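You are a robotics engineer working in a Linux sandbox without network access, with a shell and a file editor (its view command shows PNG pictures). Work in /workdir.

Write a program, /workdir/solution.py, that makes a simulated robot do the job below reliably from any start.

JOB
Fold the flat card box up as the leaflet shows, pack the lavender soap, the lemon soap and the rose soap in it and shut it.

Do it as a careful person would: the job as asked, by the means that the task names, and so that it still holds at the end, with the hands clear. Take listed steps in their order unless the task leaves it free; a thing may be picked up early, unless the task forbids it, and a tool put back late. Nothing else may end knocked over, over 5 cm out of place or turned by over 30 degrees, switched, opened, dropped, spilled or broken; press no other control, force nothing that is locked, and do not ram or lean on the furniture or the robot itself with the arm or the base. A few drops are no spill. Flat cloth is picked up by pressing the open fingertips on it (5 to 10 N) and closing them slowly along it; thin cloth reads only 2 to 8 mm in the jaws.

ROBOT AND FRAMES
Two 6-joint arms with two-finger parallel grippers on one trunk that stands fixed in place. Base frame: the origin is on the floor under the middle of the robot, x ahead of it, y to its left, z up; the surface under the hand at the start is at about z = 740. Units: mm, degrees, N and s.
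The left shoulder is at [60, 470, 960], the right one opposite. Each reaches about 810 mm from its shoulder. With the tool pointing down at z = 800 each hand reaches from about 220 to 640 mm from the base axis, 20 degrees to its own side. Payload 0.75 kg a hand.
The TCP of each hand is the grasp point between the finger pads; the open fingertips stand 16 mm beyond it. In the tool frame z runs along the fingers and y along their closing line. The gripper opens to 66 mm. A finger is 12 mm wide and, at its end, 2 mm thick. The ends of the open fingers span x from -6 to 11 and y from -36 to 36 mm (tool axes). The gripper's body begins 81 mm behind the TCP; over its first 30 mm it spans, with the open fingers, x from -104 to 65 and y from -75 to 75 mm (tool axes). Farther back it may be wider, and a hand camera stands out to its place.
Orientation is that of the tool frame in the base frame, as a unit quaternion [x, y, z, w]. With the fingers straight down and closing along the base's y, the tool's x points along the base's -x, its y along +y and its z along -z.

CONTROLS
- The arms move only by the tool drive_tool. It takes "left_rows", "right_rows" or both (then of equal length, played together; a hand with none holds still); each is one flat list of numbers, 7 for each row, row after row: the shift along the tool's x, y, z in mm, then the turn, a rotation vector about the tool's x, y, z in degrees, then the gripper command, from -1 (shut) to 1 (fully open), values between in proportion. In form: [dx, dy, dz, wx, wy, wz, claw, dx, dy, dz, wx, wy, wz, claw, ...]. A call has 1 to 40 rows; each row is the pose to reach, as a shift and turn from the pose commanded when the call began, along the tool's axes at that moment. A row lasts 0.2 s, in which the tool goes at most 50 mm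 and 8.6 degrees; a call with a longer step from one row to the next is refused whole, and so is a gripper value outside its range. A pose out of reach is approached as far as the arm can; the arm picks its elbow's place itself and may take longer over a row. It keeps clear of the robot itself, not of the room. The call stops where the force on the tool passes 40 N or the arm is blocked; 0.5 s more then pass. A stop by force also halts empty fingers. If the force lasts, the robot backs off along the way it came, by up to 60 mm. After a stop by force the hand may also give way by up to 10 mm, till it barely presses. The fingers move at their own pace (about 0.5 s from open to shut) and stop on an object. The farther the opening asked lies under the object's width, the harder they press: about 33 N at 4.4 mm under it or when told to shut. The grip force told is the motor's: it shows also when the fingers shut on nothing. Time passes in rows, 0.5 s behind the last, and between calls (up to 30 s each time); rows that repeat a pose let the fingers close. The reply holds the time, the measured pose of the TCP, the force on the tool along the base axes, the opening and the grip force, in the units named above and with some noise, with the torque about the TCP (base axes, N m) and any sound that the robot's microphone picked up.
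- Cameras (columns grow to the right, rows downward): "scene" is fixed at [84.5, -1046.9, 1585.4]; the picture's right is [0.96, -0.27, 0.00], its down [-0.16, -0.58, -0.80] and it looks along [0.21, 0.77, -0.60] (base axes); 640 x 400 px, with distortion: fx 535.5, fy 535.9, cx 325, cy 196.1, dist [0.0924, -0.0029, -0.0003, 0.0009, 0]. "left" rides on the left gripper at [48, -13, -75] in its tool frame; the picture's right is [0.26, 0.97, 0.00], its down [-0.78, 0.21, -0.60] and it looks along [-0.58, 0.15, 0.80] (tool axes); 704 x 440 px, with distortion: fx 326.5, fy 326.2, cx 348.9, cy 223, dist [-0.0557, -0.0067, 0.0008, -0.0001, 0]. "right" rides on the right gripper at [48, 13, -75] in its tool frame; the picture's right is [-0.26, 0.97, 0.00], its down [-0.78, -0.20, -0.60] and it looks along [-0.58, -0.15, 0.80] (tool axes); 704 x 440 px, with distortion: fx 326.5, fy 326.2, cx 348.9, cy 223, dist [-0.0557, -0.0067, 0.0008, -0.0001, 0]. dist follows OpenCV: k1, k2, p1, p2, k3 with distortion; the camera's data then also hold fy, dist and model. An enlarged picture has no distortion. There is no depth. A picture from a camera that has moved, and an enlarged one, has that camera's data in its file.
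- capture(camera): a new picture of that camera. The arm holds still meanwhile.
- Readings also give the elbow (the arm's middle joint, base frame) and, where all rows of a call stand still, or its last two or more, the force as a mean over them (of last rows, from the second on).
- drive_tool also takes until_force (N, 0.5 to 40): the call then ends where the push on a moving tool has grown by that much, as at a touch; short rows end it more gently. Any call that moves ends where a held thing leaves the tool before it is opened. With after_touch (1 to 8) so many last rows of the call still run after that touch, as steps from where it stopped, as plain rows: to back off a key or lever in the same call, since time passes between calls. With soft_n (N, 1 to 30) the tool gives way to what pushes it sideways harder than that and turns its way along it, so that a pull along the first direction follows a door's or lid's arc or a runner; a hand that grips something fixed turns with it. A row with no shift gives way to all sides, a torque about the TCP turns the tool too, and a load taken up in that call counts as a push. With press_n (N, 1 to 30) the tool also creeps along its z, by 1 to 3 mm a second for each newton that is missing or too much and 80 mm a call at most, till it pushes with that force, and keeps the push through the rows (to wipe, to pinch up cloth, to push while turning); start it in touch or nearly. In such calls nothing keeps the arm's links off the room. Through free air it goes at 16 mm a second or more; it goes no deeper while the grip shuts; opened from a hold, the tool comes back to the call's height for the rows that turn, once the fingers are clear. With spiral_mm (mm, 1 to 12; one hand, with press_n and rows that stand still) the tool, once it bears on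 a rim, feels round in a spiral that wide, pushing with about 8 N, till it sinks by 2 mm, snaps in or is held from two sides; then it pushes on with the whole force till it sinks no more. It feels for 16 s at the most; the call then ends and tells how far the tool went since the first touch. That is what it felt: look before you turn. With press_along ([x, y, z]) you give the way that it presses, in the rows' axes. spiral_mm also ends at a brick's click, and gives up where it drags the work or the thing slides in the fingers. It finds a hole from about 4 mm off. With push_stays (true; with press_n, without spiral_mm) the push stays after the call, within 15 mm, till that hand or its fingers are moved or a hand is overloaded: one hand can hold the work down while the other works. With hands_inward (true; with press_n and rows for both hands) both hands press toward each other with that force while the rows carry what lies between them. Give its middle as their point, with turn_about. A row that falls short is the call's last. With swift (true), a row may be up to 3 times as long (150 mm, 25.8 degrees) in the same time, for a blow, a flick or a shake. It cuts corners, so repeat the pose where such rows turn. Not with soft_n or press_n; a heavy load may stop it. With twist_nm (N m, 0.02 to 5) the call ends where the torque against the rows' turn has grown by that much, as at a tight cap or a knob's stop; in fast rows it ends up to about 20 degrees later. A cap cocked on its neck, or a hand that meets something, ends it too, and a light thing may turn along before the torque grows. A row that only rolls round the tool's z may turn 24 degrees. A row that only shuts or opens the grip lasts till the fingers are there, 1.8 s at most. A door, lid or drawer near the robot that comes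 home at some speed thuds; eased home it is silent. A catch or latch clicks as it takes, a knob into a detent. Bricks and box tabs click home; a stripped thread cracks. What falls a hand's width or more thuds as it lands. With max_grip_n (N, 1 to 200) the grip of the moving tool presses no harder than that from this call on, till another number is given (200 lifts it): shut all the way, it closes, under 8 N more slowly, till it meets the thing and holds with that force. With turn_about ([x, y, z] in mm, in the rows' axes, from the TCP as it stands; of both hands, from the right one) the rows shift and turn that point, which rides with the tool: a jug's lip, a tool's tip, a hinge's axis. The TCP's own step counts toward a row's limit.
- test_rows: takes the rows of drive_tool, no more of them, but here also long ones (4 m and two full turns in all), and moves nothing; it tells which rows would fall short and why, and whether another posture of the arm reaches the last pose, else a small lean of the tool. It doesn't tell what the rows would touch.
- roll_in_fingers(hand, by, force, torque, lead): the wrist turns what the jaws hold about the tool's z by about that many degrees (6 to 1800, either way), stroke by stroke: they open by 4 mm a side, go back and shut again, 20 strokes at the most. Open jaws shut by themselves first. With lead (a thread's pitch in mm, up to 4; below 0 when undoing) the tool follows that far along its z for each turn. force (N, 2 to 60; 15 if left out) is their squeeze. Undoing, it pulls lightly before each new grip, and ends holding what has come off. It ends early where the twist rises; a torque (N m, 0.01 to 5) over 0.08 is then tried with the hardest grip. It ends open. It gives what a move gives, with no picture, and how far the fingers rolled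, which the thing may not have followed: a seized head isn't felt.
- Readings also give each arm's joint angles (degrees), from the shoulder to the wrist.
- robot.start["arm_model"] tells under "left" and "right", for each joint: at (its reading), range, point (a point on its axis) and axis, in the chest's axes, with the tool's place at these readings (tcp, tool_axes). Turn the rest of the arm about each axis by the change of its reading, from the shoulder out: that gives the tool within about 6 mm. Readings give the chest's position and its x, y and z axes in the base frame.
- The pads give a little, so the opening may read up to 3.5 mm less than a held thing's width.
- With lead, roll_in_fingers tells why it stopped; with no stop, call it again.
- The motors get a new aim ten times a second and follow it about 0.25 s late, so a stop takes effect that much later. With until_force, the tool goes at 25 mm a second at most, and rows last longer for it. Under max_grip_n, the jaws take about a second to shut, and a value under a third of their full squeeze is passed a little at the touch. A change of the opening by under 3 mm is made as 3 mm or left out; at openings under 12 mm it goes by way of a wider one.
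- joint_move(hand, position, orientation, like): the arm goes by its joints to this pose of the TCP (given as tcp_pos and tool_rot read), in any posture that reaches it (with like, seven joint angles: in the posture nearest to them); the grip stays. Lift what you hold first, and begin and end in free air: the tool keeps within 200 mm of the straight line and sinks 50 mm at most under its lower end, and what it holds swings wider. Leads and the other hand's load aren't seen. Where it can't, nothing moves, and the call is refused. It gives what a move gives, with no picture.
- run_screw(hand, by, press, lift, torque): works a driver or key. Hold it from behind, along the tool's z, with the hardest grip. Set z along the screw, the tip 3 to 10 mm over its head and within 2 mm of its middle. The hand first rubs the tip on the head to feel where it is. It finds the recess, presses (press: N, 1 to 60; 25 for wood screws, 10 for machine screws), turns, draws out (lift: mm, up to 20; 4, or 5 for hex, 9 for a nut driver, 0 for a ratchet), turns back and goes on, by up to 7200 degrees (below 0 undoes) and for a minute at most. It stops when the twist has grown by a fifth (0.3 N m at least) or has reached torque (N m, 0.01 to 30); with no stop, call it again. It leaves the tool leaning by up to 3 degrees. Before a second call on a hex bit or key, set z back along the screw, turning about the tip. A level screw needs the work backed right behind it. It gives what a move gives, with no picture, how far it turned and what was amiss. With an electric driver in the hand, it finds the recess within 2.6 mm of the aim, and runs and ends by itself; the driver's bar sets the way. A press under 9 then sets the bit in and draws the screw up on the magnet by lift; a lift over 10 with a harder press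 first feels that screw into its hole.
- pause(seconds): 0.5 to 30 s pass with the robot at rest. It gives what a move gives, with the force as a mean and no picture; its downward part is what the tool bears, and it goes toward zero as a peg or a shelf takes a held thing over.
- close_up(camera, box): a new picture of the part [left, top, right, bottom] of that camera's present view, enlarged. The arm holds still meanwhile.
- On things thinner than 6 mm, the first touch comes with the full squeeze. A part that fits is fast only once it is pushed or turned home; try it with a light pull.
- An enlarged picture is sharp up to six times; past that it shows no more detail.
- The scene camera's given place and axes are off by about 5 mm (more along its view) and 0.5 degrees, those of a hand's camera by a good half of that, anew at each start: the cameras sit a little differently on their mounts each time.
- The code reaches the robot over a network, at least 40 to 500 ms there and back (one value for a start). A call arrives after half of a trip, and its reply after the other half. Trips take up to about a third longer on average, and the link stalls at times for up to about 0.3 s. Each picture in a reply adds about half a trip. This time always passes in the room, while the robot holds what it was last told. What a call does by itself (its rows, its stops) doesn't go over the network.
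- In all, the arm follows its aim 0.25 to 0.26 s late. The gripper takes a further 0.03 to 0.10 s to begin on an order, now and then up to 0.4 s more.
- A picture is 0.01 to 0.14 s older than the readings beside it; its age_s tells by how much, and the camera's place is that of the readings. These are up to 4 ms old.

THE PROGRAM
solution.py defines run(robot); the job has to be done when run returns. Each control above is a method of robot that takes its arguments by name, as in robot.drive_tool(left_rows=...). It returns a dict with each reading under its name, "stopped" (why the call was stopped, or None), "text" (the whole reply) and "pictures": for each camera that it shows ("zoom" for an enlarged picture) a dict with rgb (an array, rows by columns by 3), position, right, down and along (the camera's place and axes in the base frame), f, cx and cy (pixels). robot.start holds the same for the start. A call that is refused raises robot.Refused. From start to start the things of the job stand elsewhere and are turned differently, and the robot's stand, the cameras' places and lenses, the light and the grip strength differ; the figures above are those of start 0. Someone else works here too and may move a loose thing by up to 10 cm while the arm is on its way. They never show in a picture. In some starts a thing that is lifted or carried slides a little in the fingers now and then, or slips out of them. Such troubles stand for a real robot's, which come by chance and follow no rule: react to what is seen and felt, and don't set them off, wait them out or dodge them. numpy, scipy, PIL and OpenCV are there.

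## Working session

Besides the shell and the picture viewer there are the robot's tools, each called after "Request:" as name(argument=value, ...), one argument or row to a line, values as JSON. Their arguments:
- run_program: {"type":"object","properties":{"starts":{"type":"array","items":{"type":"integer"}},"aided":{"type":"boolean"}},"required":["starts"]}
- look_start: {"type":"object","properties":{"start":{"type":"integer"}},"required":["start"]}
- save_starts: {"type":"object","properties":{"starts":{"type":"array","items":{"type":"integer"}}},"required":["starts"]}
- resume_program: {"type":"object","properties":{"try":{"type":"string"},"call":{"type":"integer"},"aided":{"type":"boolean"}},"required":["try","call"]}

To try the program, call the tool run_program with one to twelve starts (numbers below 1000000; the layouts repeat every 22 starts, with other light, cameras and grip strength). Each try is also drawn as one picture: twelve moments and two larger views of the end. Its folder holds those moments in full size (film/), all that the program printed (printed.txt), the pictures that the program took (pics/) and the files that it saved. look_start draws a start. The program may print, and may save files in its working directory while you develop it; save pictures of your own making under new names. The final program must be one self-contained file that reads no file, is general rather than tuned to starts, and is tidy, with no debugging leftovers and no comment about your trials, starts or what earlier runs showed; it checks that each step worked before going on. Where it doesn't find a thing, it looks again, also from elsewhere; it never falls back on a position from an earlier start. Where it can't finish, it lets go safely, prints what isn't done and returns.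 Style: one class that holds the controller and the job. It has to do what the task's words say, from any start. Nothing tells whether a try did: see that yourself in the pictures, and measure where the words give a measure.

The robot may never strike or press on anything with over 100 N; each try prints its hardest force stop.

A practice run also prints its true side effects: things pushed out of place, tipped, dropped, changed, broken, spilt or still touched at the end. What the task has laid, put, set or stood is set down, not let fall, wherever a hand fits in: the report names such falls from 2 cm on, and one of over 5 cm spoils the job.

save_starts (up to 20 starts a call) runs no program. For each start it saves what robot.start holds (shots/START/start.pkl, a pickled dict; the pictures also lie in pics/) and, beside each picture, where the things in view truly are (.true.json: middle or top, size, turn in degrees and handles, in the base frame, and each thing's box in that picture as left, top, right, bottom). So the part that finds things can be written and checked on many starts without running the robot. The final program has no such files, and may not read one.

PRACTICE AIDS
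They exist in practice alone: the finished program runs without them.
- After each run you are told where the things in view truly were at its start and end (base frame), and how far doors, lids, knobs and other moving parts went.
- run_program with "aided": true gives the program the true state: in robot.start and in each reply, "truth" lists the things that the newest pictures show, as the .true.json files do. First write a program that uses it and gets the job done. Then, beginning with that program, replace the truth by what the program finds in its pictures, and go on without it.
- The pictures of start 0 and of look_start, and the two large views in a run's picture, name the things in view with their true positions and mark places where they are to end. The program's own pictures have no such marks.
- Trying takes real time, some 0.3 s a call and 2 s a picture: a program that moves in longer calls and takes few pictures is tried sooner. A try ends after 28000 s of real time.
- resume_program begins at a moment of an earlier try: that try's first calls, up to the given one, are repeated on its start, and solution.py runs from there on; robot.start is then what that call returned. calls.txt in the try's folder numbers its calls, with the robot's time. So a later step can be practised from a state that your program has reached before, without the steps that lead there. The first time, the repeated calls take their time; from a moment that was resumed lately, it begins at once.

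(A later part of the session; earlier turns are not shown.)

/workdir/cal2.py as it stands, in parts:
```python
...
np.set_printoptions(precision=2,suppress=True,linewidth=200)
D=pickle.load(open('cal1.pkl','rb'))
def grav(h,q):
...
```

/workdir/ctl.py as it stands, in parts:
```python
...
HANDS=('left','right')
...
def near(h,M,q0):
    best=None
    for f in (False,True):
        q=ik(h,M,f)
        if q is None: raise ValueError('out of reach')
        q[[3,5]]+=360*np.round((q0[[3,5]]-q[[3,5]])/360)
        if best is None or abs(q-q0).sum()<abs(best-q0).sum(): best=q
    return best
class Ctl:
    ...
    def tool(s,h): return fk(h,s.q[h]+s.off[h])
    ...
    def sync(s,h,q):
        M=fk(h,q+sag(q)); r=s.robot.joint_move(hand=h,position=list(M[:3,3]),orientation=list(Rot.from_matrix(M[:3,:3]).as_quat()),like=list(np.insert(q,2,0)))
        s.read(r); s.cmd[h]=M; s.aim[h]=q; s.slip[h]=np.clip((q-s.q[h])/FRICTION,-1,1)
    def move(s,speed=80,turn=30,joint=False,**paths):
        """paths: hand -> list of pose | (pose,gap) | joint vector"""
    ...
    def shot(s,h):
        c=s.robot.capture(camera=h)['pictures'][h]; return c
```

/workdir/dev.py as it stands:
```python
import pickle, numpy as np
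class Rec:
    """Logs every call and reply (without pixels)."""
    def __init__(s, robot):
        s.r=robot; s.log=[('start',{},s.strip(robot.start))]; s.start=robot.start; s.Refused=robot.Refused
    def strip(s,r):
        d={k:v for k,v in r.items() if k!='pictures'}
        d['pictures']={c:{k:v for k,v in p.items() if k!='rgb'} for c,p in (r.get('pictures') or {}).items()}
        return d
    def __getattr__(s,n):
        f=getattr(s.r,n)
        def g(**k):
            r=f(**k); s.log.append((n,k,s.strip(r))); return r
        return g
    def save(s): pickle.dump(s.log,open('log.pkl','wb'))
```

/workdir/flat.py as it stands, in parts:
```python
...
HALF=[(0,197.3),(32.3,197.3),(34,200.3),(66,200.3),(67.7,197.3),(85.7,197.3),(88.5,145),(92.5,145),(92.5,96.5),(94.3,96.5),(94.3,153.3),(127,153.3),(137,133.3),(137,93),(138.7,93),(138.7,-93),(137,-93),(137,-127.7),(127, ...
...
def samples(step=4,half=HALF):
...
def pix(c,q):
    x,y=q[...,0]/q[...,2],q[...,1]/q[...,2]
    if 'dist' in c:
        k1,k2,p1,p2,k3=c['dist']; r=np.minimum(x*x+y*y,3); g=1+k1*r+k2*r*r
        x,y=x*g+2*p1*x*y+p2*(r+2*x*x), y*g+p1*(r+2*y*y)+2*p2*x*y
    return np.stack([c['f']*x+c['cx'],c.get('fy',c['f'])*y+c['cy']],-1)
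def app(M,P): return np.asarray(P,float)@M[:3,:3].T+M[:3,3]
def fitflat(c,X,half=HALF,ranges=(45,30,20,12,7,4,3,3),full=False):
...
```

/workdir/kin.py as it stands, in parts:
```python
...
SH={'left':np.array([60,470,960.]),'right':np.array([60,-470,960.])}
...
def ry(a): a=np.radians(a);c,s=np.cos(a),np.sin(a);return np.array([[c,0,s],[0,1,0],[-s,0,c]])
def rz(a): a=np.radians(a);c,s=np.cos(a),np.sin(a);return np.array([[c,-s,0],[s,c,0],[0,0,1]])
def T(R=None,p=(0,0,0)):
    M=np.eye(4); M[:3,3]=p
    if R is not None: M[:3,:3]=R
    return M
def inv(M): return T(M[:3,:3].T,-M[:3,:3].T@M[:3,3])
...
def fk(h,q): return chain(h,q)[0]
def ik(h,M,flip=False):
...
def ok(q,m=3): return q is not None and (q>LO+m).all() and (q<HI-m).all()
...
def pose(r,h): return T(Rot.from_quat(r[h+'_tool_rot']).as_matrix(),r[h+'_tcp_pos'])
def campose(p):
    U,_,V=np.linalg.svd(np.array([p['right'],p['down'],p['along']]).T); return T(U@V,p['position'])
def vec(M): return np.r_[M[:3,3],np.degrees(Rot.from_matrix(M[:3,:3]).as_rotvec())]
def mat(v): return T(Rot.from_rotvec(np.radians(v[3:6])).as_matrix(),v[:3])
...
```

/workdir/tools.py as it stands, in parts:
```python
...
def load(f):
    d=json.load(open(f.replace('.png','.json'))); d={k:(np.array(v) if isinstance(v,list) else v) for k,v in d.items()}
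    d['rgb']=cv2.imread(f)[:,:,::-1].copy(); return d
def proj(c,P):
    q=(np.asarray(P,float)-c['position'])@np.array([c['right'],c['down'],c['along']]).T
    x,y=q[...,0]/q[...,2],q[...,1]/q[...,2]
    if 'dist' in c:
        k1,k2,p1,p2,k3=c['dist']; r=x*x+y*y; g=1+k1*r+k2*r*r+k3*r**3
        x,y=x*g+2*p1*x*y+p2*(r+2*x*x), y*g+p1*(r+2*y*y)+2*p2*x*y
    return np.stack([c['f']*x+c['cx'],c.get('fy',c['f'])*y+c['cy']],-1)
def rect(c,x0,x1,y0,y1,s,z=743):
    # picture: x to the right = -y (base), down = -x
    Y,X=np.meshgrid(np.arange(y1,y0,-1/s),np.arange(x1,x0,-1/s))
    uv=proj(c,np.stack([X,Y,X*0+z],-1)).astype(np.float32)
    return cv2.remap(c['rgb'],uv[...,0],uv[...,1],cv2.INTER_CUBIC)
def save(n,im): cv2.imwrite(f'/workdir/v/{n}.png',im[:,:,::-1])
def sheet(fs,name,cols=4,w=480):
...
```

Request:
run_program(
  starts=[4],
)

```text
start 4: the program ran to its end; ended at 80 s after 55 calls; force stops 0; side effects: none; picture: runs/006_start4/film.png
truly, at the start (base frame, mm): flat card box middle [330.0, 0.0, 741.0], turned -180.0 degrees; lavender soap middle [239.0, 316.0, 761.0], turned -78.0 degrees; flat card box inside top [330.0, -2.0, 743.0], turned -180.0 degrees; lemon soap middle [318.0, 330.0, 761.0], turned -83.0 degrees; rose soap middle [397.0, 343.0, 761.0], turned -77.0 degrees; flat card box right side middle [214.0, 0.0, 741.0], turned to 0.0 degrees (shut 90.0, open 0.0); flat card box front wall middle [330.0, 120.0, 741.0], turned to -0.0 degrees (shut 90.0, open 0.0); flat card box right front ear middle [214.0, 122.0, 741.0], turned to -0.0 degrees (shut 90.0, open 0.0); flat card box back wall middle [330.0, -121.0, 741.0], turned to -0.0 degrees (shut 90.0, open 0.0); flat card box wall top middle [330.0,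 148.0, 741.0], turned to -0.0 degrees (shut 90.0, open 0.0); flat card box right back ear middle [215.0, -121.0, 741.0], turned to 0.0 degrees (shut 90.0, open 0.0); flat card box left side middle [446.0, 0.0, 741.0], turned to 0.0 degrees (shut 90.0, open 0.0); flat card box inner wall middle [330.0, 175.0, 741.0], turned to 0.0 degrees (shut 90.0, open 0.0); flat card box left front ear middle [446.0, 122.0, 741.0], turned to -0.0 degrees (shut 90.0, open 0.0); flat card box left back ear middle [445.0, -121.0, 741.0], turned to 0.0 degrees (shut 90.0, open 0.0); flat card box lid middle [330.0, -237.0, 741.0], turned to 0.0 degrees (shut 90.0, open 0.0)
truly, at the end (base frame, mm): flat card box middle [330.0, 0.0, 741.0], turned -180.0 degrees; lavender soap middle [239.0, 316.0, 761.0], turned -78.0 degrees; flat card box inside top [330.0, -2.0, 743.0], turned -180.0 degrees; lemon soap middle [318.0, 330.0, 761.0], turned -83.0 degrees; rose soap middle [397.0, 343.0, 761.0], turned -77.0 degrees; flat card box left side middle [446.0, 0.0, 741.0], turned to 0.0 degrees (shut 90.0, open 0.0); flat card box left back ear middle [445.0, -121.0, 741.0], turned to 0.0 degrees (shut 90.0, open 0.0); flat card box back wall middle [330.0, -121.0, 741.0], turned to -0.0 degrees (shut 90.0, open 0.0); flat card box left front ear middle [446.0, 122.0, 741.0], turned to -0.0 degrees (shut 90.0, open 0.0); flat card box front wall middle [330.0, 120.0, 741.0], turned to -0.0 degrees (shut 90.0, open 0.0); flat card box right side middle [214.0, 0.0, 741.0], turned to 0.0 degrees (shut 90.0, open 0.0); flat card box right back ear middle [215.0, -121.0, 741.0], turned to 0.0 degrees (shut 90.0, open 0.0); flat card box left lid wing middle [436.0, -240.0, 741.0], turned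 to 0.0 degrees (shut 90.0, open 0.0); flat card box lid middle [330.0, -237.0, 741.0], turned to 0.0 degrees (shut 90.0, open 0.0); flat card box wall top middle [330.0, 148.0, 741.0], turned to -0.0 degrees (shut 90.0, open 0.0); flat card box inner wall middle [330.0, 175.0, 741.0], turned to 0.0 degrees (shut 90.0, open 0.0)
truly, parts that move: flat card box right side turns from 90 (shut) to 0 (open) degrees: 0 at the start, 0 to 0 on the way, 0 at the end; flat card box front wall turns from 90 (shut) to 0 (open) degrees: -0 at the start, -0 to -0 on the way, -0 at the end; flat card box right front ear turns from 90 (shut) to 0 (open) degrees: -0 at the start, -0 to -0 on the way, -0 at the end; flat card box back wall turns from 90 (shut) to 0 (open) degrees: -0 at the start, -0 to -0 on the way, -0 at the end; flat card box wall top turns from 90 (shut) to 0 (open) degrees: -0 at the start, -0 to -0 on the way, -0 at the end; flat card box right back ear turns from 90 (shut) to 0 (open) degrees: 0 at the start, 0 to 0 on the way, 0 at the end; flat card box left side turns from 90 (shut) to 0 (open) degrees: 0 at the start, 0 to 0 on the way, 0 at the end; flat card box inner wall turns from 90 (shut) to 0 (open) degrees: 0 at the start, 0 to 0 on the way, 0 at the end
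0.16 -2.1 ] [ 0.09  0.19  0.06  0.26  0.13 -0.43] [-1.    1.    0.19  1.   -1.   -1.  ]
80 50 [ 0.22 -2.05 -0.52] [-0.17 -0.08  0.19 -0.05  0.1  -0.09] [ 1. -1.  1. -1.  1.  1.]
150 50 [-0.15 -0.6   0.62] [-0.02 -0.13  0.07 -0.04  0.12  0.05] [ 1.  1. -1. -1. -1.  1.]
15 3 [ 0.53 -0.94  0.01] [-0.11 -0.04  0.06 -0.01  0.04  0.05] [ 1.  1. -1. -1.  1.  1.]
40 3 [ 0.23 -0.62 -0.18] [-0.02 -0.09  0.25 -0.21 -0.32  0.13] [ 1.  1. -1. -1.  1.  1.]
80 3 [-0.98  0.48 -1.34] [ 0.15  0.14  0.05 -0.14 -0.12  0.3 ] [-1.   -1.   -1.    0.63  1.   -1.  ]
150 3 [-1.29  0.5  -1.69] [ 0.16  0.18  0.02 -0.06 -0.04  0.25] [-1. -1.  1.  1. -1. -1.]
15 8 [1.51 0.2  0.07] [-0.04  0.03  0.03 -0.39 -0.42  0.25] [ 1.  1. -1. -1. -1.  1.]
40 8 [ 0.13 -1.1  -2.02] [-0.11  0.27 -0.13  0.11  0.3  -0.1 ] [ 1. -1.  1. -1. -1.  1.]
80 8 [ 0.06 -0.23 -0.53] [ 0.02  0.12 -0.16 -0.18  0.27  0.35] [ 1.  1. -1. -1.  1.  1.]
150 8 [ 1.13  0.2  -0.32] [-0.05  0.25 -0.45 -0.15  0.42  0.36] [ 1.  1. -1. -1.  1.  1.]
15 20 [-0.05 -0.59 -0.65] [ 0.01  0.14 -0.2  -0.15  0.44  0.15] [ 1. -1. -1. -1.  1.  1.]
40 20 [-0.33  1.41 -0.72] [ 0.11  0.19 -0.16  0.04 -0.12 -0.14] [-1.  1. -1.  1. -1. -1.]
80 20 [-0.64 -0.57 -2.52] [-0.03  0.23  0.09  0.22 -0.06 -0.4 ] [-1. -1.  1.  1.  1. -1.]
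150 20 [ 0.54 -1.48 -1.92] [-0.16  0.11  0.23  0.04 -0.28 -0.15] [-1. -1.  1.  1. -1. -1.]
15 50 [ 0.73 -0.66  0.73] [-0.13  0.04 -0.31  0.15  0.55 -0.04] [ 1.    1.   -1.    0.12  1.    1.  ]
40 50 [-0.11 -0.5  -1.62] [ 0.07  0.13  0.06 -0.37 -0.02  0.43] [ 1. -1. -1. -1.  1.  1.]
80 50 [ 1.09  0.43 -0.63] [-0.14  0.28 -0.41  0.35  0.19 -0.19] [-1.  1. -1.  1. -1. -1.]
150 50 [-1.21  1.55 -1.45] [ 0.2   0.42 -0.59 -0.    0.6   0.13] [ 1. -1.  1. -1. -1.  1.]
15 3 [-1.41  0.9  -2.01] [ 0.2   0.33 -0.26 -0.1   0.26  0.2 ] [ 1. -1.  1. -1. -1.  1.]
40 3 [-2.12  0.36 -2.11] [ 0.26  0.21 -0.03 -0.26  0.19  0.21] [-0.59 -1.    1.   -0.05  0.68 -1.  ]
80 3 [-2.26 -2.56 -5.52] [ 0.02  0.48  0.04  0.06  0.58 -0.14] [ 0.47 -1.    0.52 -0.45  1.    0.22]
150 3 [-0.82  0.85 -1.68] [ 0.12  0.45 -0.62  0.04  0.75 -0.24] [-1.   -1.    1.    0.67 -1.   -1.  ]
15 8 [-1.61  0.42 -1.92] [ 0.23  0.25 -0.13 -0.32  0.26  0.49] [-1.   -0.25 -1.    1.    1.   -1.  ]
40 8 [-1.58 -0.53 -2.44] [ 0.03  0.11  0.28  0.29 -0.17 -0.22] [-1. -1.  1.  1.  1. -1.]
80 8 [ 0.21 -0.78 -0.02] [-0.15 -0.1   0.21  0.38 -0.17 -0.42] [ 1.    0.63  1.   -0.63 -1.    1.  ]
150 8 [-1.67 -0.28 -3.11] [ 0.04  0.31  0.    0.34  0.15 -0.4 ] [-1. -1.  1.  1.  1. -1.]
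```

```bash
cd /workdir; head -24 runs/006_start4/printed.txt; python3 -c "
from tools import *
fs=sorted(glob.glob('runs/006_start4/pics/*.png'))[3:]
sheet(fs[::2]+fs[1:4:2],'s',2,704)
"
```

```text
[ 0.34 -0.58 -0.74] [ 0.87  0.5  -0.  ]
[  51.43   38.18  111.53 -155.68   61.97  125.63]
[ 0.1 -1.3 -2.9]
[  51.43   38.18  111.53 -155.68   61.97  125.63]
[-1.2 -0.6 -5.8]
[  51.43   38.18  111.53 -155.68   61.97 -144.37]
[-2.1 -0.2 -6.4]
[  51.43   38.18  111.53 -155.68   61.97  -54.37]
[-2.7  0.5 -5.7]
15 3 [ 1.01 -0.29 -0.24] [-0.16  0.24 -0.48  0.24  0.59 -0.02] [ 1.    1.   -1.    0.66  1.    1.  ]
40 3 [ 0.57  0.57 -1.21] [ 0.02  0.38 -0.5  -0.12  0.43  0.5 ] [ 1.   -0.4  -0.63 -1.    1.    1.  ]
80 3 [ 0.79 -0.86 -0.27] [-0.1   0.2  -0.41 -0.05  0.7   0.11] [ 1. -1. -1. -1.  1.  1.]
150 3 [-0.32  0.9   0.11] [ 0.06  0.26 -0.6   0.15  0.76 -0.38] [-1.   -1.   -1.    0.37  1.   -1.  ]
15 8 [ 0.31 -0.87 -2.1 ] [-0.09  0.29 -0.17  0.03  0.28  0.3 ] [ 1. -1.  1. -1. -1.  1.]
40 8 [-0.91  1.16  0.13] [ 0.11  0.05 -0.12  0.17  0.07 -0.37] [-1.    1.   -1.    1.   -0.24 -1.  ]
80 8 [ 0.22 -1.39 -2.07] [-0.11  0.11  0.22 -0.   -0.18  0.31] [ 1. -1.  1. -1. -1.  1.]
150 8 [-0.2  -1.43 -0.6 ] [-0.05 -0.12  0.33 -0.08 -0.14  0.31] [ 1.  1. -1. -1.  1.  1.]
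15 20 [ 0.34 -1.25 -1.65] [-0.04  0.16  0.03 -0.28  0.11  0.35] [ 1. -1.  1. -1. -1.  1.]
40 20 [-0.29 -0.22 -0.12] [ 0.07  0.01 -0.02 -0.21  0.15  0.24] [ 1. -1. -1. -1.  1.  1.]
80 20 [ 1.34 -0.78 -0.69] [-0.25  0.03  0.14  0.31 -0.32 -0.4 ] [-1.  1. -1.  1. -1. -1.]
150 20 [ 0.62 -2.2  -2.32] [-0.27  0.03  0.43  0.29 -0.36 -0.3 ] [-1.  1. -1.  1.  1. -1.]
15 50 [-0.65  0.28 -1.2 ] [ 0.14  0.18 -0.08 -0.25  0.11  0.46] [-1. -1.  1.  1. -1. -1.]
40 50 [-1.83 -0.16 -2.1 ] [ 0.09  0.19  0.06  0.26  0.13 -0.43] [-1.    1.    0.19  1.   -1.   -1.  ]
80 50 [ 0.22 -2.05 -0.52] [-0.17 -0.08  0.19 -0.05  0.1  -0.09] [ 1. -1.  1. -1.  1.  1.]
```

View /workdir/v/s.png

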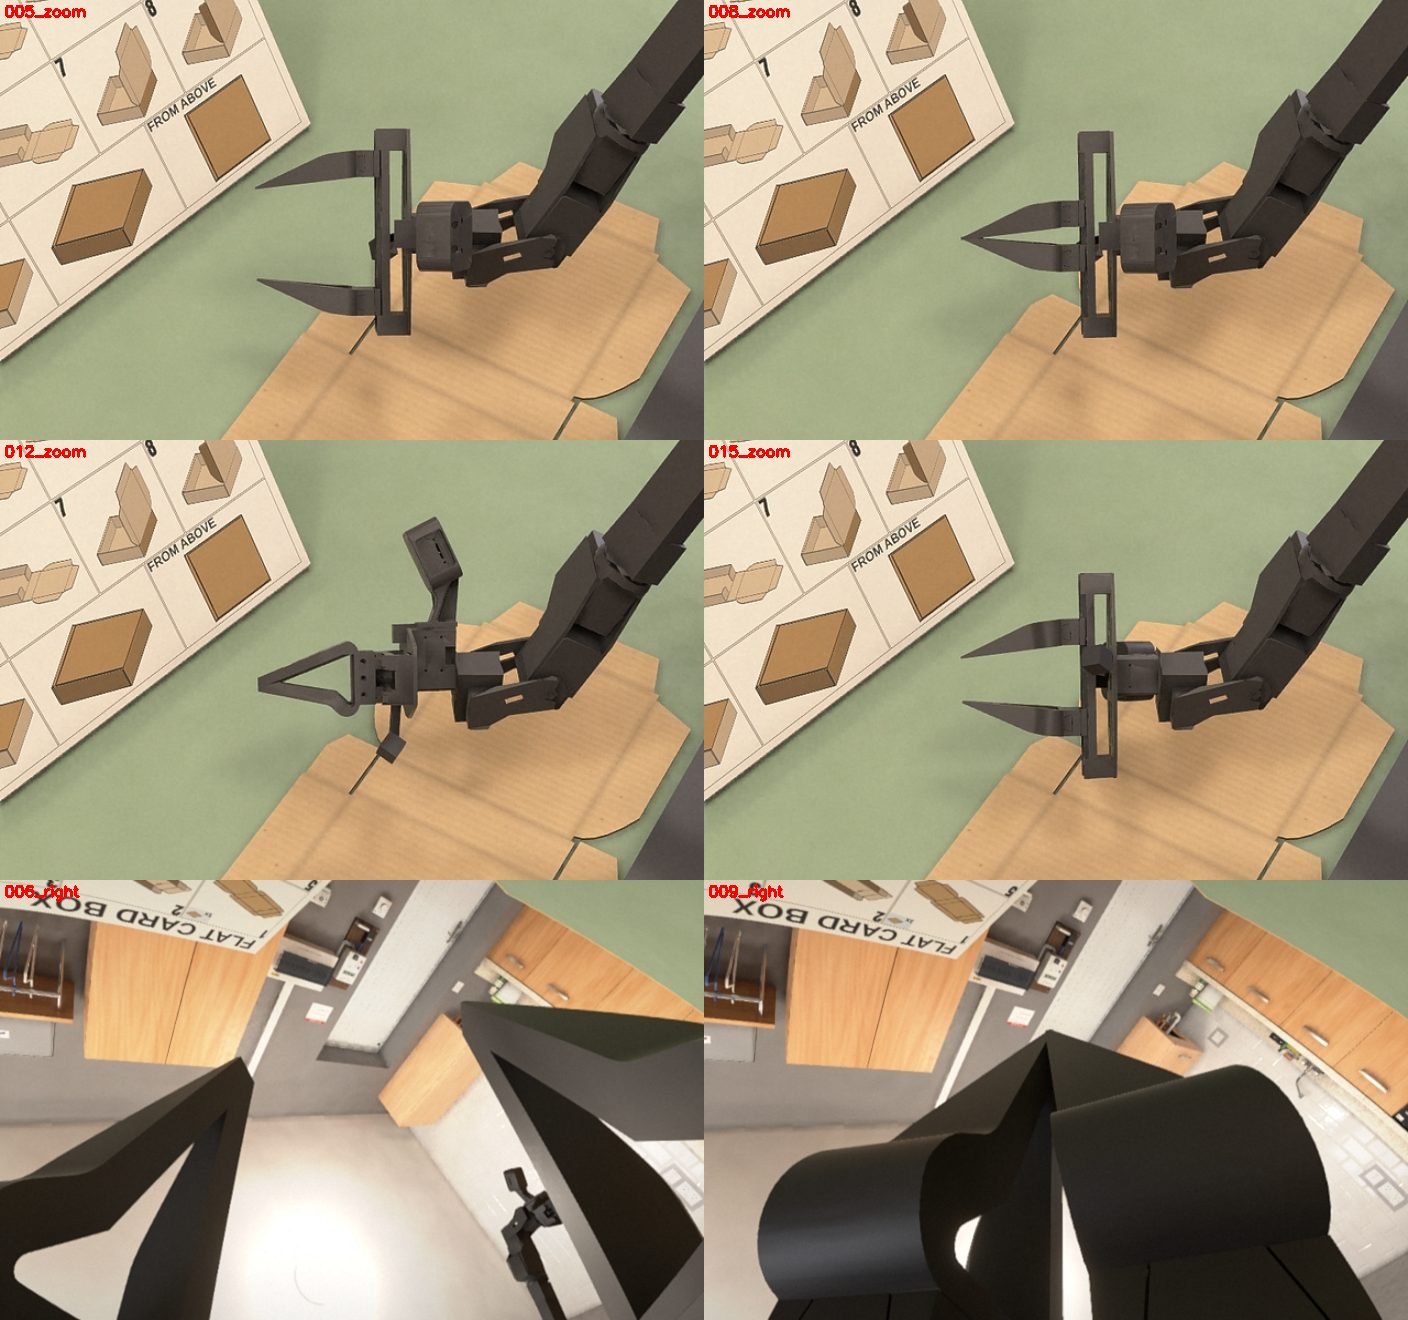

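```bash
cd /workdir; python3 -c "
from tools import *; from flat import *
log=pickle.load(open('runs/006_start4/log.pkl','rb')); fs=sorted(glob.glob('runs/006_start4/pics/*zoom.png'))
Ms=[pose(log[i-1][2],'right') for i,l in enumerate(log) if l[0]=='close_up']
ims=[]
for k,ax in ((1,1),(2,0)):
    c=load(fs[k]); M=Ms[k]; s=4
    Z,A=np.meshgrid(np.arange(40,-240,-1/s),np.arange(-125,90,1/s) if ax==0 else np.arange(-85,85,1/s)); P=np.zeros(Z.shape+(3,)); P[...,2]=Z; P[...,ax]=A
    uv=proj(c,app(M,P)).astype(np.float32); m=cv2.remap(c['rgb'],uv[...,0],uv[...,1],cv2.INTER_CUBIC)
    m=(255*(m/255)**.7).astype(np.uint8)
    for z in range(40,-240,-20): cv2.line(m,((40-z)*s,0),((40-z)*s,2000),(255,0,0),1); cv2.putText(m,str(z),((40-z)*s,12),0,.45,(0,0,255),1)
    for a in range(-120,90,20):
        r=int((a-A[0,0])*s); cv2.line(m,(0,r),(2000,r),(255,0,0),1); cv2.putText(m,str(a),(0,r),0,.45,(0,0,255),1)
    ims.append(m)
save('s',np.vstack(ims))
"
```

```text
(no output)
```

View /workdir/v/s.png

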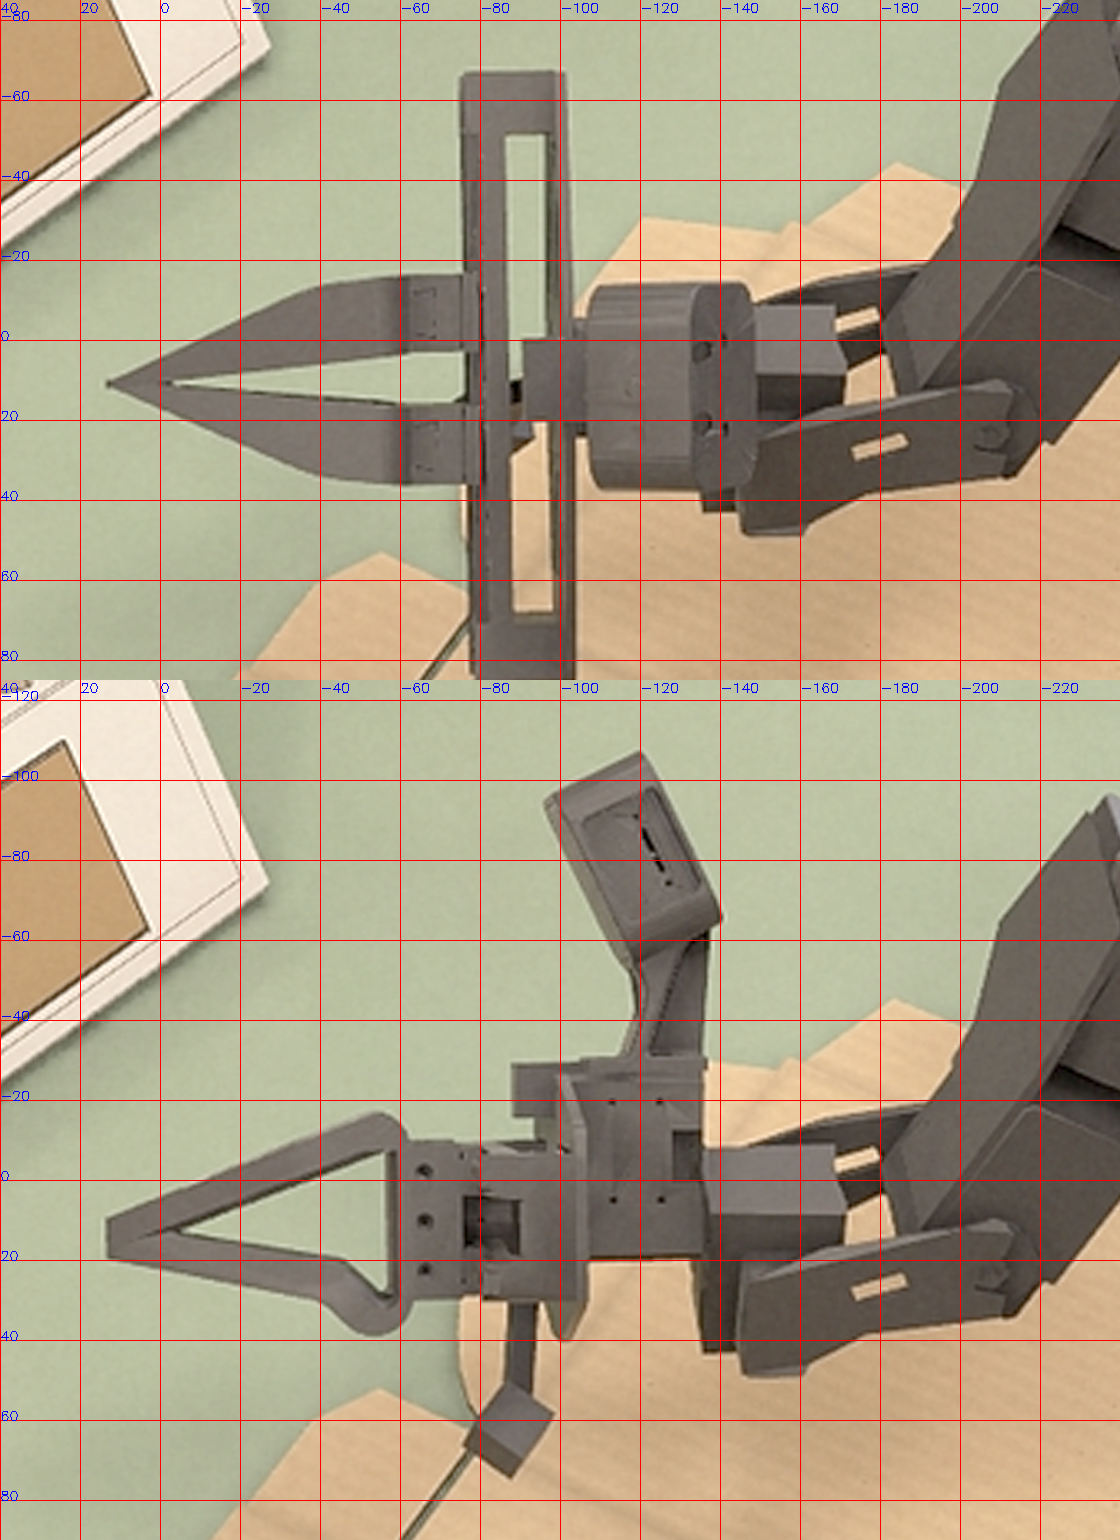

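```bash
cd /workdir
cat > cal4.py <<'E'
from flat import *; from tools import *
np.set_printoptions(precision=2,suppress=True,linewidth=200)
D=pickle.load(open('cal1.pkl','rb')); obs=[]
for run in D:
    for d in D[run]:
        if d['n']<110: continue
        c=load(d['f']); o=fitflat(c,inv(d['Ct'])@d['B'],ranges=(4,3,3),full=True); del c['rgb']; obs.append((run,d,c,o))
# linear BA: per picture pose + per edge offset (mirror shared) + bias px + focal per (run,hand)
nH=len(HALF)-1; keys=sorted({(r,d['h']) for r,d,_,_ in obs}); A=[];b=[]
for run,d,c,(X,P,N,I,m,nv,e) in obs:
    f=lambda X,P,c=c:((pix(c,app(X,P))-m)*nv).sum(1); r=f(X,P); k=abs(r)<1.2
    Jp=np.array([(f(mat(np.eye(6)[i]*.01)@X,P)-r)/.01 for i in range(6)]).T
    G=np.zeros((len(r),nH+1+4+1)); G[np.arange(len(r)),np.where(I<nH,I,2*nH-1-I)]=(f(X,P+N*.01)-r)/.01; G[:,nH]=1
    c2=dict(c,f=c['f']*1.001,fy=c['fy']*1.001); G[:,nH+1+keys.index((run,d['h']))]=(f(X,P,c2)-r)/.1
    G[:,-1]=(f(X,P+np.outer(P[:,2]>0,[0,0,.01]))-r)/.01
    Jp,G,r=Jp[k],G[k],r[k]; Pj=np.linalg.pinv(Jp); A.append(G-Jp@(Pj@G)); b.append(-(r-Jp@(Pj@r)))
A=np.vstack(A);b=np.concatenate(b); x=np.linalg.solve(A.T@A+np.eye(A.shape[1])*.3,A.T@b)
print(b.std(),(b-A@x).std())
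for i in range(nH):
    if (A[:,i]!=0).any(): print(HALF[i],HALF[i+1],round(x[i],2))
print(x[nH:])
E
python3 cal4.py; python3 - <<'E'
import sys; sys.path.insert(0,'/workdir')
from tools import *; from flat import *
ims=[]
for s in (0,1,2,3):
  for h in ('left','right'):
    c=load(f'/workdir/shots/{s}/pics/000_{h}.png'); st=pickle.load(open(f'/workdir/shots/{s}/start.pkl','rb')); M=pose(st,h); row=[]
    for y in (-1,1):
        u=proj(c,app(M,[3,y*33,16])); K=6; m=cv2.warpAffine(c['rgb'],np.array([[K,0,120-K*u[0]],[0,K,120-K*u[1]]]),(240,240),flags=cv2.INTER_CUBIC)
        for x in (-2,3,8):
            v=(proj(c,app(M,[x,y*33,16]))-u)*K+120; cv2.circle(m,tuple(int(t) for t in v),3,(255,0,0),-1)
        row.append(m)
    ims.append(np.vstack(row))
save('s',np.hstack(ims))
E
```

```text
0.2412260450101067 0.1800183772303971
(0, 197.3) (32.3, 197.3) -0.05
(34, 200.3) (66, 200.3) -0.05
(67.7, 197.3) (85.7, 197.3) -0.01
(85.7, 197.3) (88.5, 145) 0.23
(94.3, 153.3) (127, 153.3) -0.13
(127, 153.3) (137, 133.3) 0.16
(137, 133.3) (137, 93) 0.28
(138.7, 93) (138.7, -93) 0.5
(137, -93) (137, -127.7) 0.32
(137, -127.7) (127, -147.3) 0.58
(127, -147.3) (94.3, -147.3) 0.79
(95, -151.5) (103, -157) -0.41
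(103, -157) (110, -165) -0.19
(110, -165) (116, -174) 0.07
(116, -174) (121.5, -184) 0.24
(121.5, -184) (126.3, -194.5) 0.36
(126.3, -194.5) (126.3, -305) 0.45
(126.3, -305) (87.3, -320) -0.16
(81.5, -327.5) (70.3, -367.5) -0.0
(70.3, -367.5) (0, -367.5) -1.21
[ 0.06  0.2   0.21  0.17  0.07 -1.29]
```

View /workdir/v/s.png

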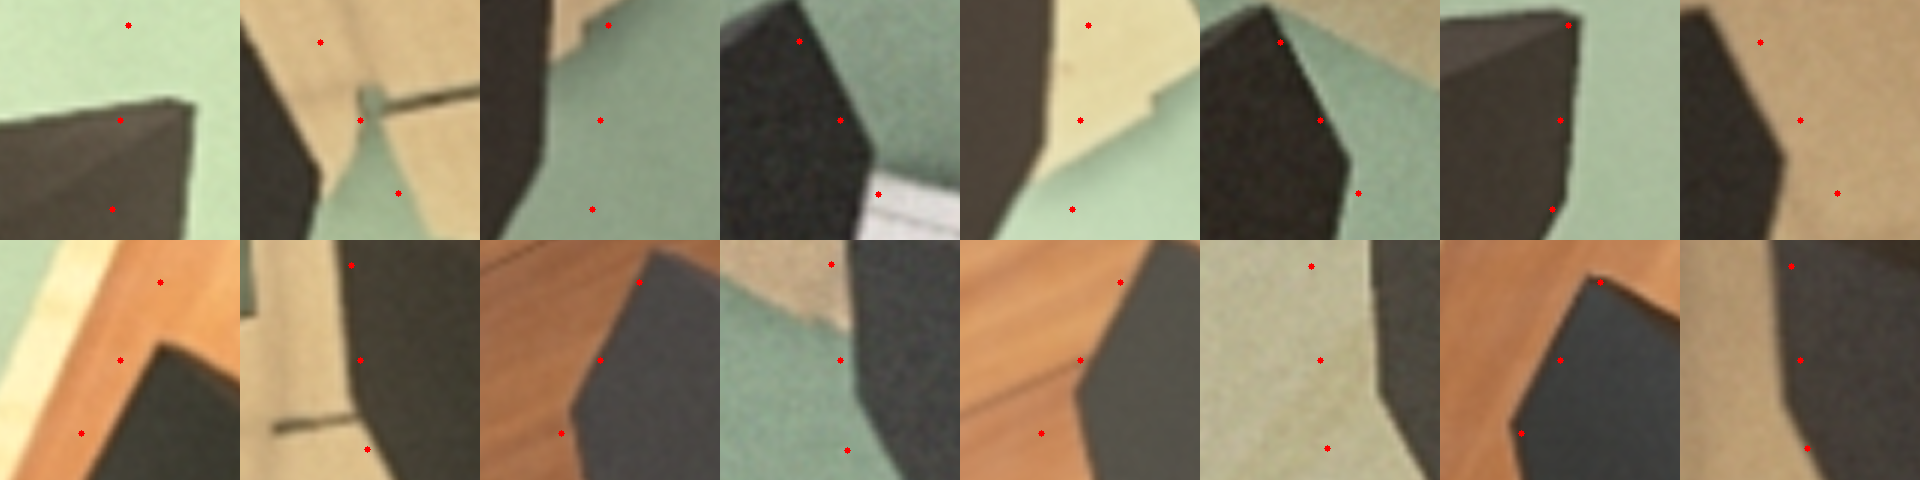

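```bash
cd /workdir; sed -i 's/^HALF=.*/HALF=[(0,197.3),(32.3,197.3),(34,200.3),(66,200.3),(67.7,197.3),(85.9,197.3),(88.7,145),(92.5,145),(92.5,96.5),(94.3,96.5),(94.3,153.2),(127.2,153.2),(137.3,133.3),(137.3,93),(139.2,93),(139.2,-93),(137.3,-93),(137.3,-128),(127.3,-148),(94.3,-148),(94.3,-96.5),(91.3,-96.5),(91.3,-144.7),(87.5,-144.7),(87.5,-150.3),(95,-151.9),(103,-157.2),(110,-165),(116.1,-174),(121.8,-184),(126.7,-194.5),(126.7,-304.8),(87.5,-319.8),(87.5,-327),(81.5,-327),(70.3,-366.6),(0,-366.6)]/' flat.py
python3 - <<'E'
import sys; sys.path.insert(0,'/workdir')
from tools import *; from flat import *
ims=[]
for s in range(40):
    T_={}
    for c in ['scene','left','right']:
        for t in json.load(open(f'/workdir/shots/{s}/pics/000_{c}.true.json'))['things']: T_[t['name']]=t
    if 'card box leaflet' in T_ and s<13: print(s,T_['card box leaflet'])
for s in (4,14,9,11,13,16):
    c=load(f'/workdir/shots/{s}/pics/000_scene.png'); m=rect(c,-100,900,-700,500,.5,740)
    for x in range(-100,900,100): cv2.line(m,(0,(900-x)//2),(600,(900-x)//2),(255,0,0) if x else (0,0,255),1)
    for y in range(-700,500,100): cv2.line(m,((500-y)//2,0),((500-y)//2,600),(255,0,0) if y else (0,0,255),1)
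    ims.append(m)
save('s',np.vstack([np.hstack(ims[:3]),np.hstack(ims[3:])]))
E
```

```text
1 {'name': 'card box leaflet', 'centre': [556.0, -477.0, 873.0], 'size': [420.0, 193.0, 265.0], 'yaw': -126.0, 'tilt': 0, 'foot_top_z': [740.0, 1005.0], 'box': [-30, 127, 386, 484]}
7 {'name': 'card box leaflet', 'centre': [467.0, -540.0, 873.0], 'size': [420.0, 193.0, 265.0], 'yaw': -139.0, 'tilt': 0, 'foot_top_z': [740.0, 1005.0], 'box': [-9, -37, 389, 484]}
10 {'name': 'card box leaflet', 'centre': [541.0, -487.0, 873.0], 'size': [420.0, 193.0, 265.0], 'yaw': -140.0, 'tilt': 0, 'foot_top_z': [740.0, 1005.0], 'box': [-24, 58, 410, 484]}
11 {'name': 'card box leaflet', 'centre': [589.0, -417.0, 873.0], 'size': [420.0, 193.0, 265.0], 'yaw': -126.0, 'tilt': 0, 'foot_top_z': [740.0, 1005.0], 'box': [-23, 135, 410, 484]}
12 {'name': 'card box leaflet', 'centre': [516.0, -520.0, 873.0], 'size': [420.0, 193.0, 265.0], 'yaw': -126.0, 'tilt': 0, 'foot_top_z': [740.0, 1005.0], 'box': [-21, 37, 402, 422]}
```

View /workdir/v/s.png

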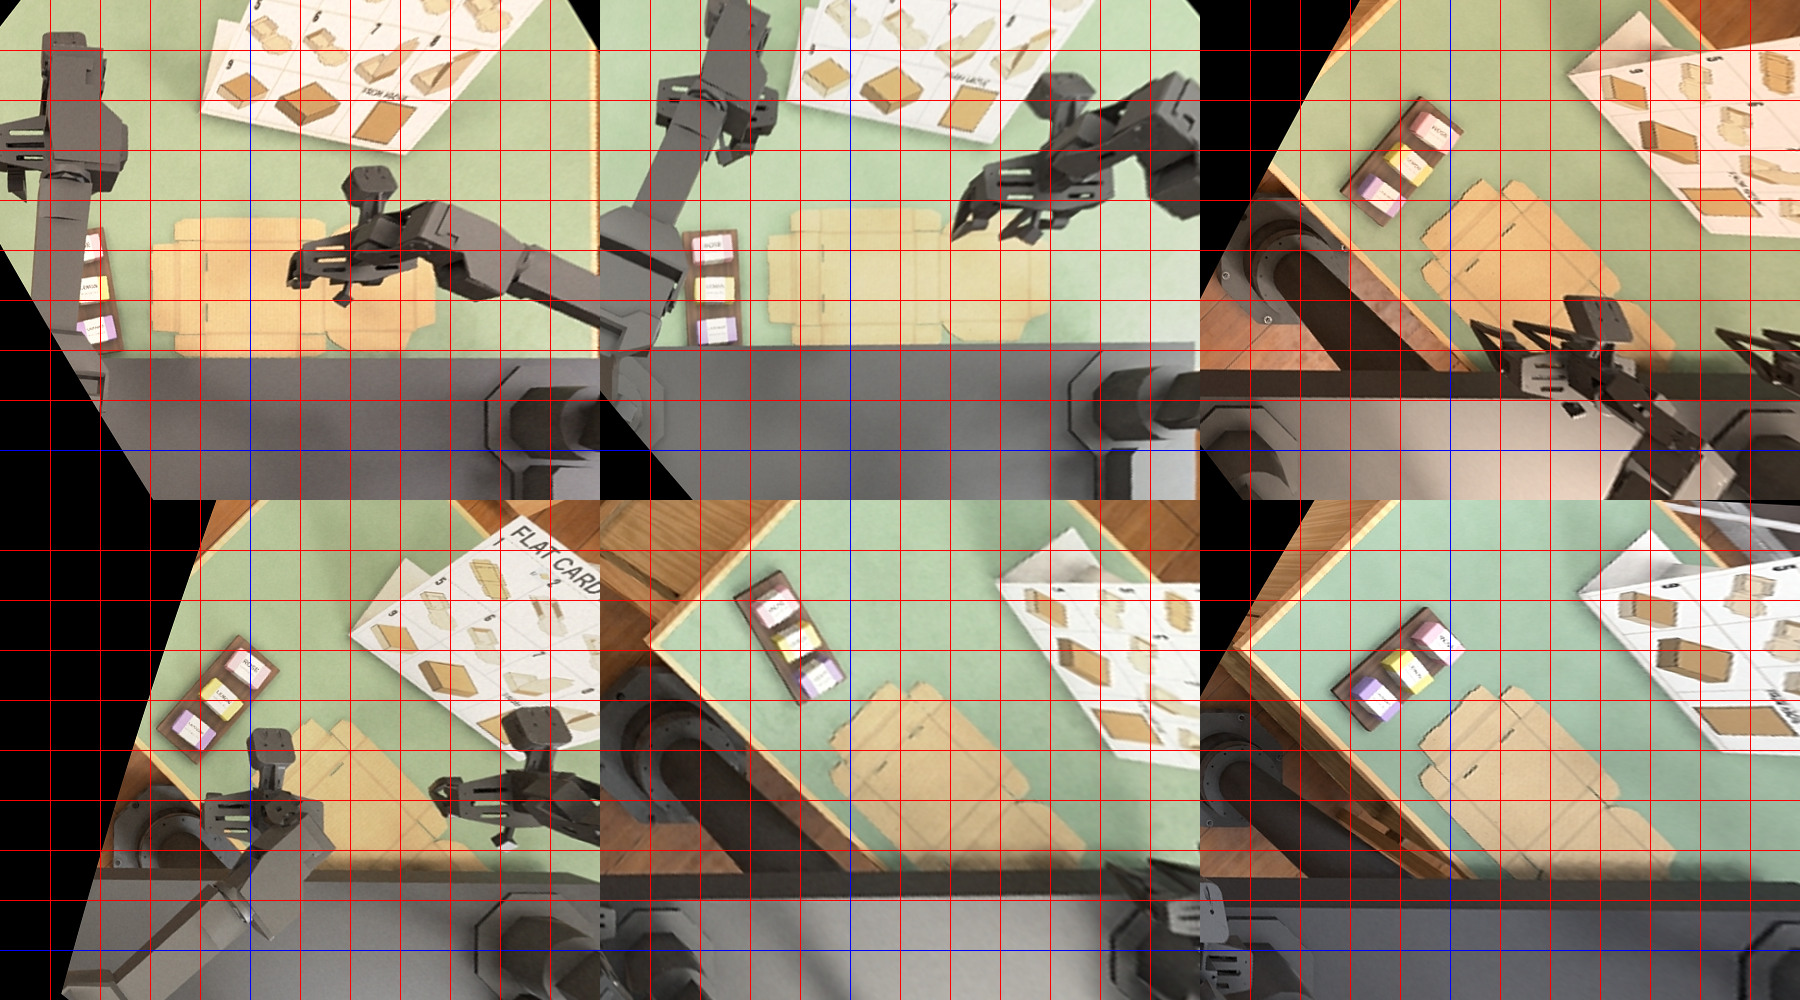

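```bash
cd /workdir
cat > exp.py <<'E'
from ctl import *
from dev import Rec
import os
np.set_printoptions(precision=1,suppress=True,linewidth=200)
TIP=np.array([2.5,0,16.])
def dirv(az,tilt): return rz(az)@np.array([np.sin(np.radians(tilt)),0,-np.cos(np.radians(tilt))])
def orient(az,tilt,roll): return rz(az)@ry(180-tilt)@rz(roll)   # points toward az; roll 0: camera(+x) underneath/behind
def at(R,p,tip=TIP): return T(R,np.asarray(p,float)-R@tip)
class Exp(Ctl):
    PARK={'left':T(ry(180),[380,520,1000]),'right':T(orient(30,0,0),[330,-380,1060])}
    def park(s,*hs): s.move(joint=True,speed=200,turn=38,**{h:[ik(h,s.PARK[h])] for h in hs})
    def cam(s,h,q,off=None,mount=None): return fk(h,q+(s.off[h] if off is None else off))@(s.mount[h] if mount is None else mount)
    def survey(s,h,n=6):
        rng=np.random.default_rng(0); c=s.B[:3,3]; cand=[]; d=c-SH[h]; az=np.degrees(np.arctan2(d[1],d[0])); P=app(s.B,samples()[0]); cp=s.robot.start['pictures'][h]
        for k in range(1500):
            R=orient(az+rng.uniform(-70,70),rng.uniform(0,50),rng.uniform(-150,150)); C=T(R)@s.mount[h]
            if C[2,2]>-.6: continue
            p=c+np.r_[rng.uniform(-40,40,2),0]-C[:3,2]*rng.uniform(230,330)-C[:3,3]; M=T(R,p); q=ik(h,M)
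            if not ok(q,15) or q[2]<25 or q[4]<20 or p[2]<840 or not 280<p[0]<470 or abs(q[3])>60 or (p-R[:,2]*130)[0]<280: continue
            C=M@s.mount[h]; u=pix(cp,app(inv(C),P)); v=(u[:,0]>0)&(u[:,0]<704)&(u[:,1]>0)&(u[:,1]<np.where(abs(u[:,0]-370)<120,440,150))
            if v.sum()<170: continue
            A=inv(C@T(None,[0,0,150])); J=[vec(A@s.cam(h,q+e*.01)@T(None,[0,0,150]))/.01 for e in np.eye(6)]+[vec(A@C@mat(e*.01)@T(None,[0,0,150]))/.01 for e in np.eye(6)]
            J=np.array(J).T*np.array([2,2,2,8,8,8])[:,None]; cand.append((q,J.T@J))
        H=np.diag(1/np.array([1,1,1,2,2,2,3,3,4,.4,.4,.4])**2); out=[]
        for k in range(n):
            q,I=max(cand,key=lambda c:np.linalg.slogdet(H+c[1])[1]); H=H+I; out.append(q)
        return sorted(out,key=lambda q:q[5])
    def solve(s):
        def res(x):
            B=T(rz(x[3]),x[:3]); out=[]; A=T(None,[0,0,150]); pr=[]
            for i,h in enumerate(HANDS):
                o,m=x[4+12*i:10+12*i],x[10+12*i:16+12*i]; pr+=[o/[1,1,1,2,2,2],m/[3,3,4,.4,.4,.4]]
                for hh,q,X in s.obs:
                    if hh==h: out.append(vec(inv(s.cam(h,q,o,s.mount0[h]@mat(m))@A)@B@inv(X)@A)*[2,2,2,8,8,8])
            return np.r_[np.ravel(out),np.ravel(pr),(x[2]-740)/3]
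        x0=np.r_[s.B[:3,3],vec(s.B)[5],np.zeros(24)]; r=least_squares(res,x0,loss='soft_l1',f_scale=2); x=r.x; s.B=T(rz(x[3]),x[:3])
        for i,h in enumerate(HANDS): s.off[h]=x[4+12*i:10+12*i]; s.mount[h]=s.mount0[h]@mat(x[10+12*i:16+12*i])
        return x,np.sqrt((r.fun[:-25]**2).mean())
    def calibrate(s):
        s.obs=[]
        for h in HANDS: s.sync(h,ik(h,s.PARK[h]))
        for h in ('right','left'):
            for q in s.survey(h):
                s.move(joint=True,speed=200,turn=38,**{h:[q]}); c=s.shot(h); q=near(h,campose(c)@inv(s.mount0[h]),s.q[h])
                X,n,e=fitflat(c,inv(s.cam(h,q))@s.B)
                if n>100 and e<.4: s.obs.append((h,q,X))
                else: print('poor view',n,e)
            s.park(h)
        x,e=s.solve(); print('cal',x[:4],x[4:].reshape(4,6),e)
    def truth(s,show=True):
        r=s.robot.capture(camera='scene'); t={x['name'].replace('flat card box','').strip():x for x in r['truth']}
        if show: print('  truth',t.get('',{}).get('centre'),t.get('',{}).get('yaw'),t.get('',{}).get('tilt'),{''.join(w[0] for w in k.split()):round(v['now']) for k,v in t.items() if 'now' in v and abs(v['now'])>.9})
        return t
    def zoom(s,p=(0,0,30),w=450):
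        cam=s.scene; C=campose(cam); P=app(inv(C),app(s.B,p)); u=pix(cam,P); r=w/2/P[2]*cam['f']; u=np.clip(u,[r,r*.62],[640-r,400-r*.62])
        r=s.robot.close_up(camera='scene',box=[int(u[0]-r),int(u[1]-r*.62),int(u[0]+r),int(u[1]+r*.62)])
        if 'truth' in r:
            t={x['name'].replace('flat card box','').strip():x for x in r['truth']}
            print('  truth',t.get('',{}).get('centre'),t.get('',{}).get('yaw'),t.get('',{}).get('tilt'),{''.join(w[0] for w in k.split()):round(v['now']) for k,v in t.items() if 'now' in v and abs(v['now'])>.9})
    def tip(s,h,tip=TIP): return app(inv(s.B)@s.tool(h),tip)
    def check(s,name):
        d={k:v for k,v in s.__dict__.items() if k!='robot'}; pickle.dump(d,open(f'{name}.pkl','wb')); print('checkpoint',name,'call',s.calls+len(s.robot.log)-1)
        d['calls']=s.calls+len(s.robot.log)-1; pickle.dump(d,open(f'{name}.pkl','wb'))
    @classmethod
    def restore(c,robot,f):
        s=c.__new__(c); s.__dict__.update(pickle.load(open('/workdir/runs/'+f+'.pkl','rb'))); s.robot=robot; return s
E
cat > solution.py <<'E'
import sys; sys.path.insert(0,'/workdir')
from exp import *
def run(robot):
    robot=Rec(robot); j=Exp(robot); j.scene={k:v for k,v in robot.start['pictures']['scene'].items() if k!='rgb'}
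    b=[t for t in robot.start['truth'] if t['name']=='flat card box'][0]; j.B=T(rz(b['yaw']+180),b['centre'][:2]+[740])
    try:
        j.calibrate(); j.check('cal')
        B=j.B
        # right hand: press the floor and drag
        R=orient(60,20,90); P=lambda *p:(j.B@at(R,p),50)
        j.move(joint=True,speed=200,turn=38,right=[P(0,-30,80)]); j.move(right=[P(0,-30,15)]); print(j.tip('right'))
        for z in (8,5,3,1,-2,-5,-10): j.move(speed=20,right=[P(0,-30,z)]); print(z,j.tip('right'),j.last['right_contact_force'])
        j.zoom()
        j.move(speed=30,right=[P(50,-80,-10)]); print(j.tip('right'),j.last['right_contact_force']); j.zoom()
        j.move(right=[P(50,-80,50)]); j.zoom()
    finally: robot.save(); print('.'*2500)
E
python3 - <<'E'
import sys,time; sys.path.insert(0,'/workdir')
from exp import *
class R: start=pickle.load(open('/workdir/shots/4/start.pkl','rb'))
j=Exp(R); j.B=T(None,[330,0,740]); t=time.time()
for h in HANDS: print(np.array(j.survey(h)),ik(h,j.PARK[h]))
print(time.time()-t)
E
```

```text
[[  47.    53.3   40.     5.1   84.8 -151.7]
 [  62.8   23.   101.1  -34.5   42.4  -50.8]
 [  35.2    9.9  121.5   47.    52.1  -40.6]
 [  34.8   15.8  110.7   57.8   62.8    4.8]
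 [  30.1   43.    75.2   51.2   59.6  140.3]
 [  30.1   43.    75.2   51.2   59.6  140.3]] [ -8.9  -5.4 107.9   0.   77.6  -8.9]
[[  66.5   43.9   48.1  -22.4   77.5 -158.6]
 [  47.    17.5   94.6   -1.2   65.   -68.8]
 [  30.1   28.6  103.9   52.9   68.1  -35.2]
 [  44.9   10.8  109.8   55.8   42.7   58.9]
 [  35.6   52.7   40.6   40.9   84.6  122.1]
 [  34.8   38.7   78.7   48.    52.7  159.4]] [ 18.4 -14.1 105.2   0.   88.9 -11.6]
0.4863412380218506
```

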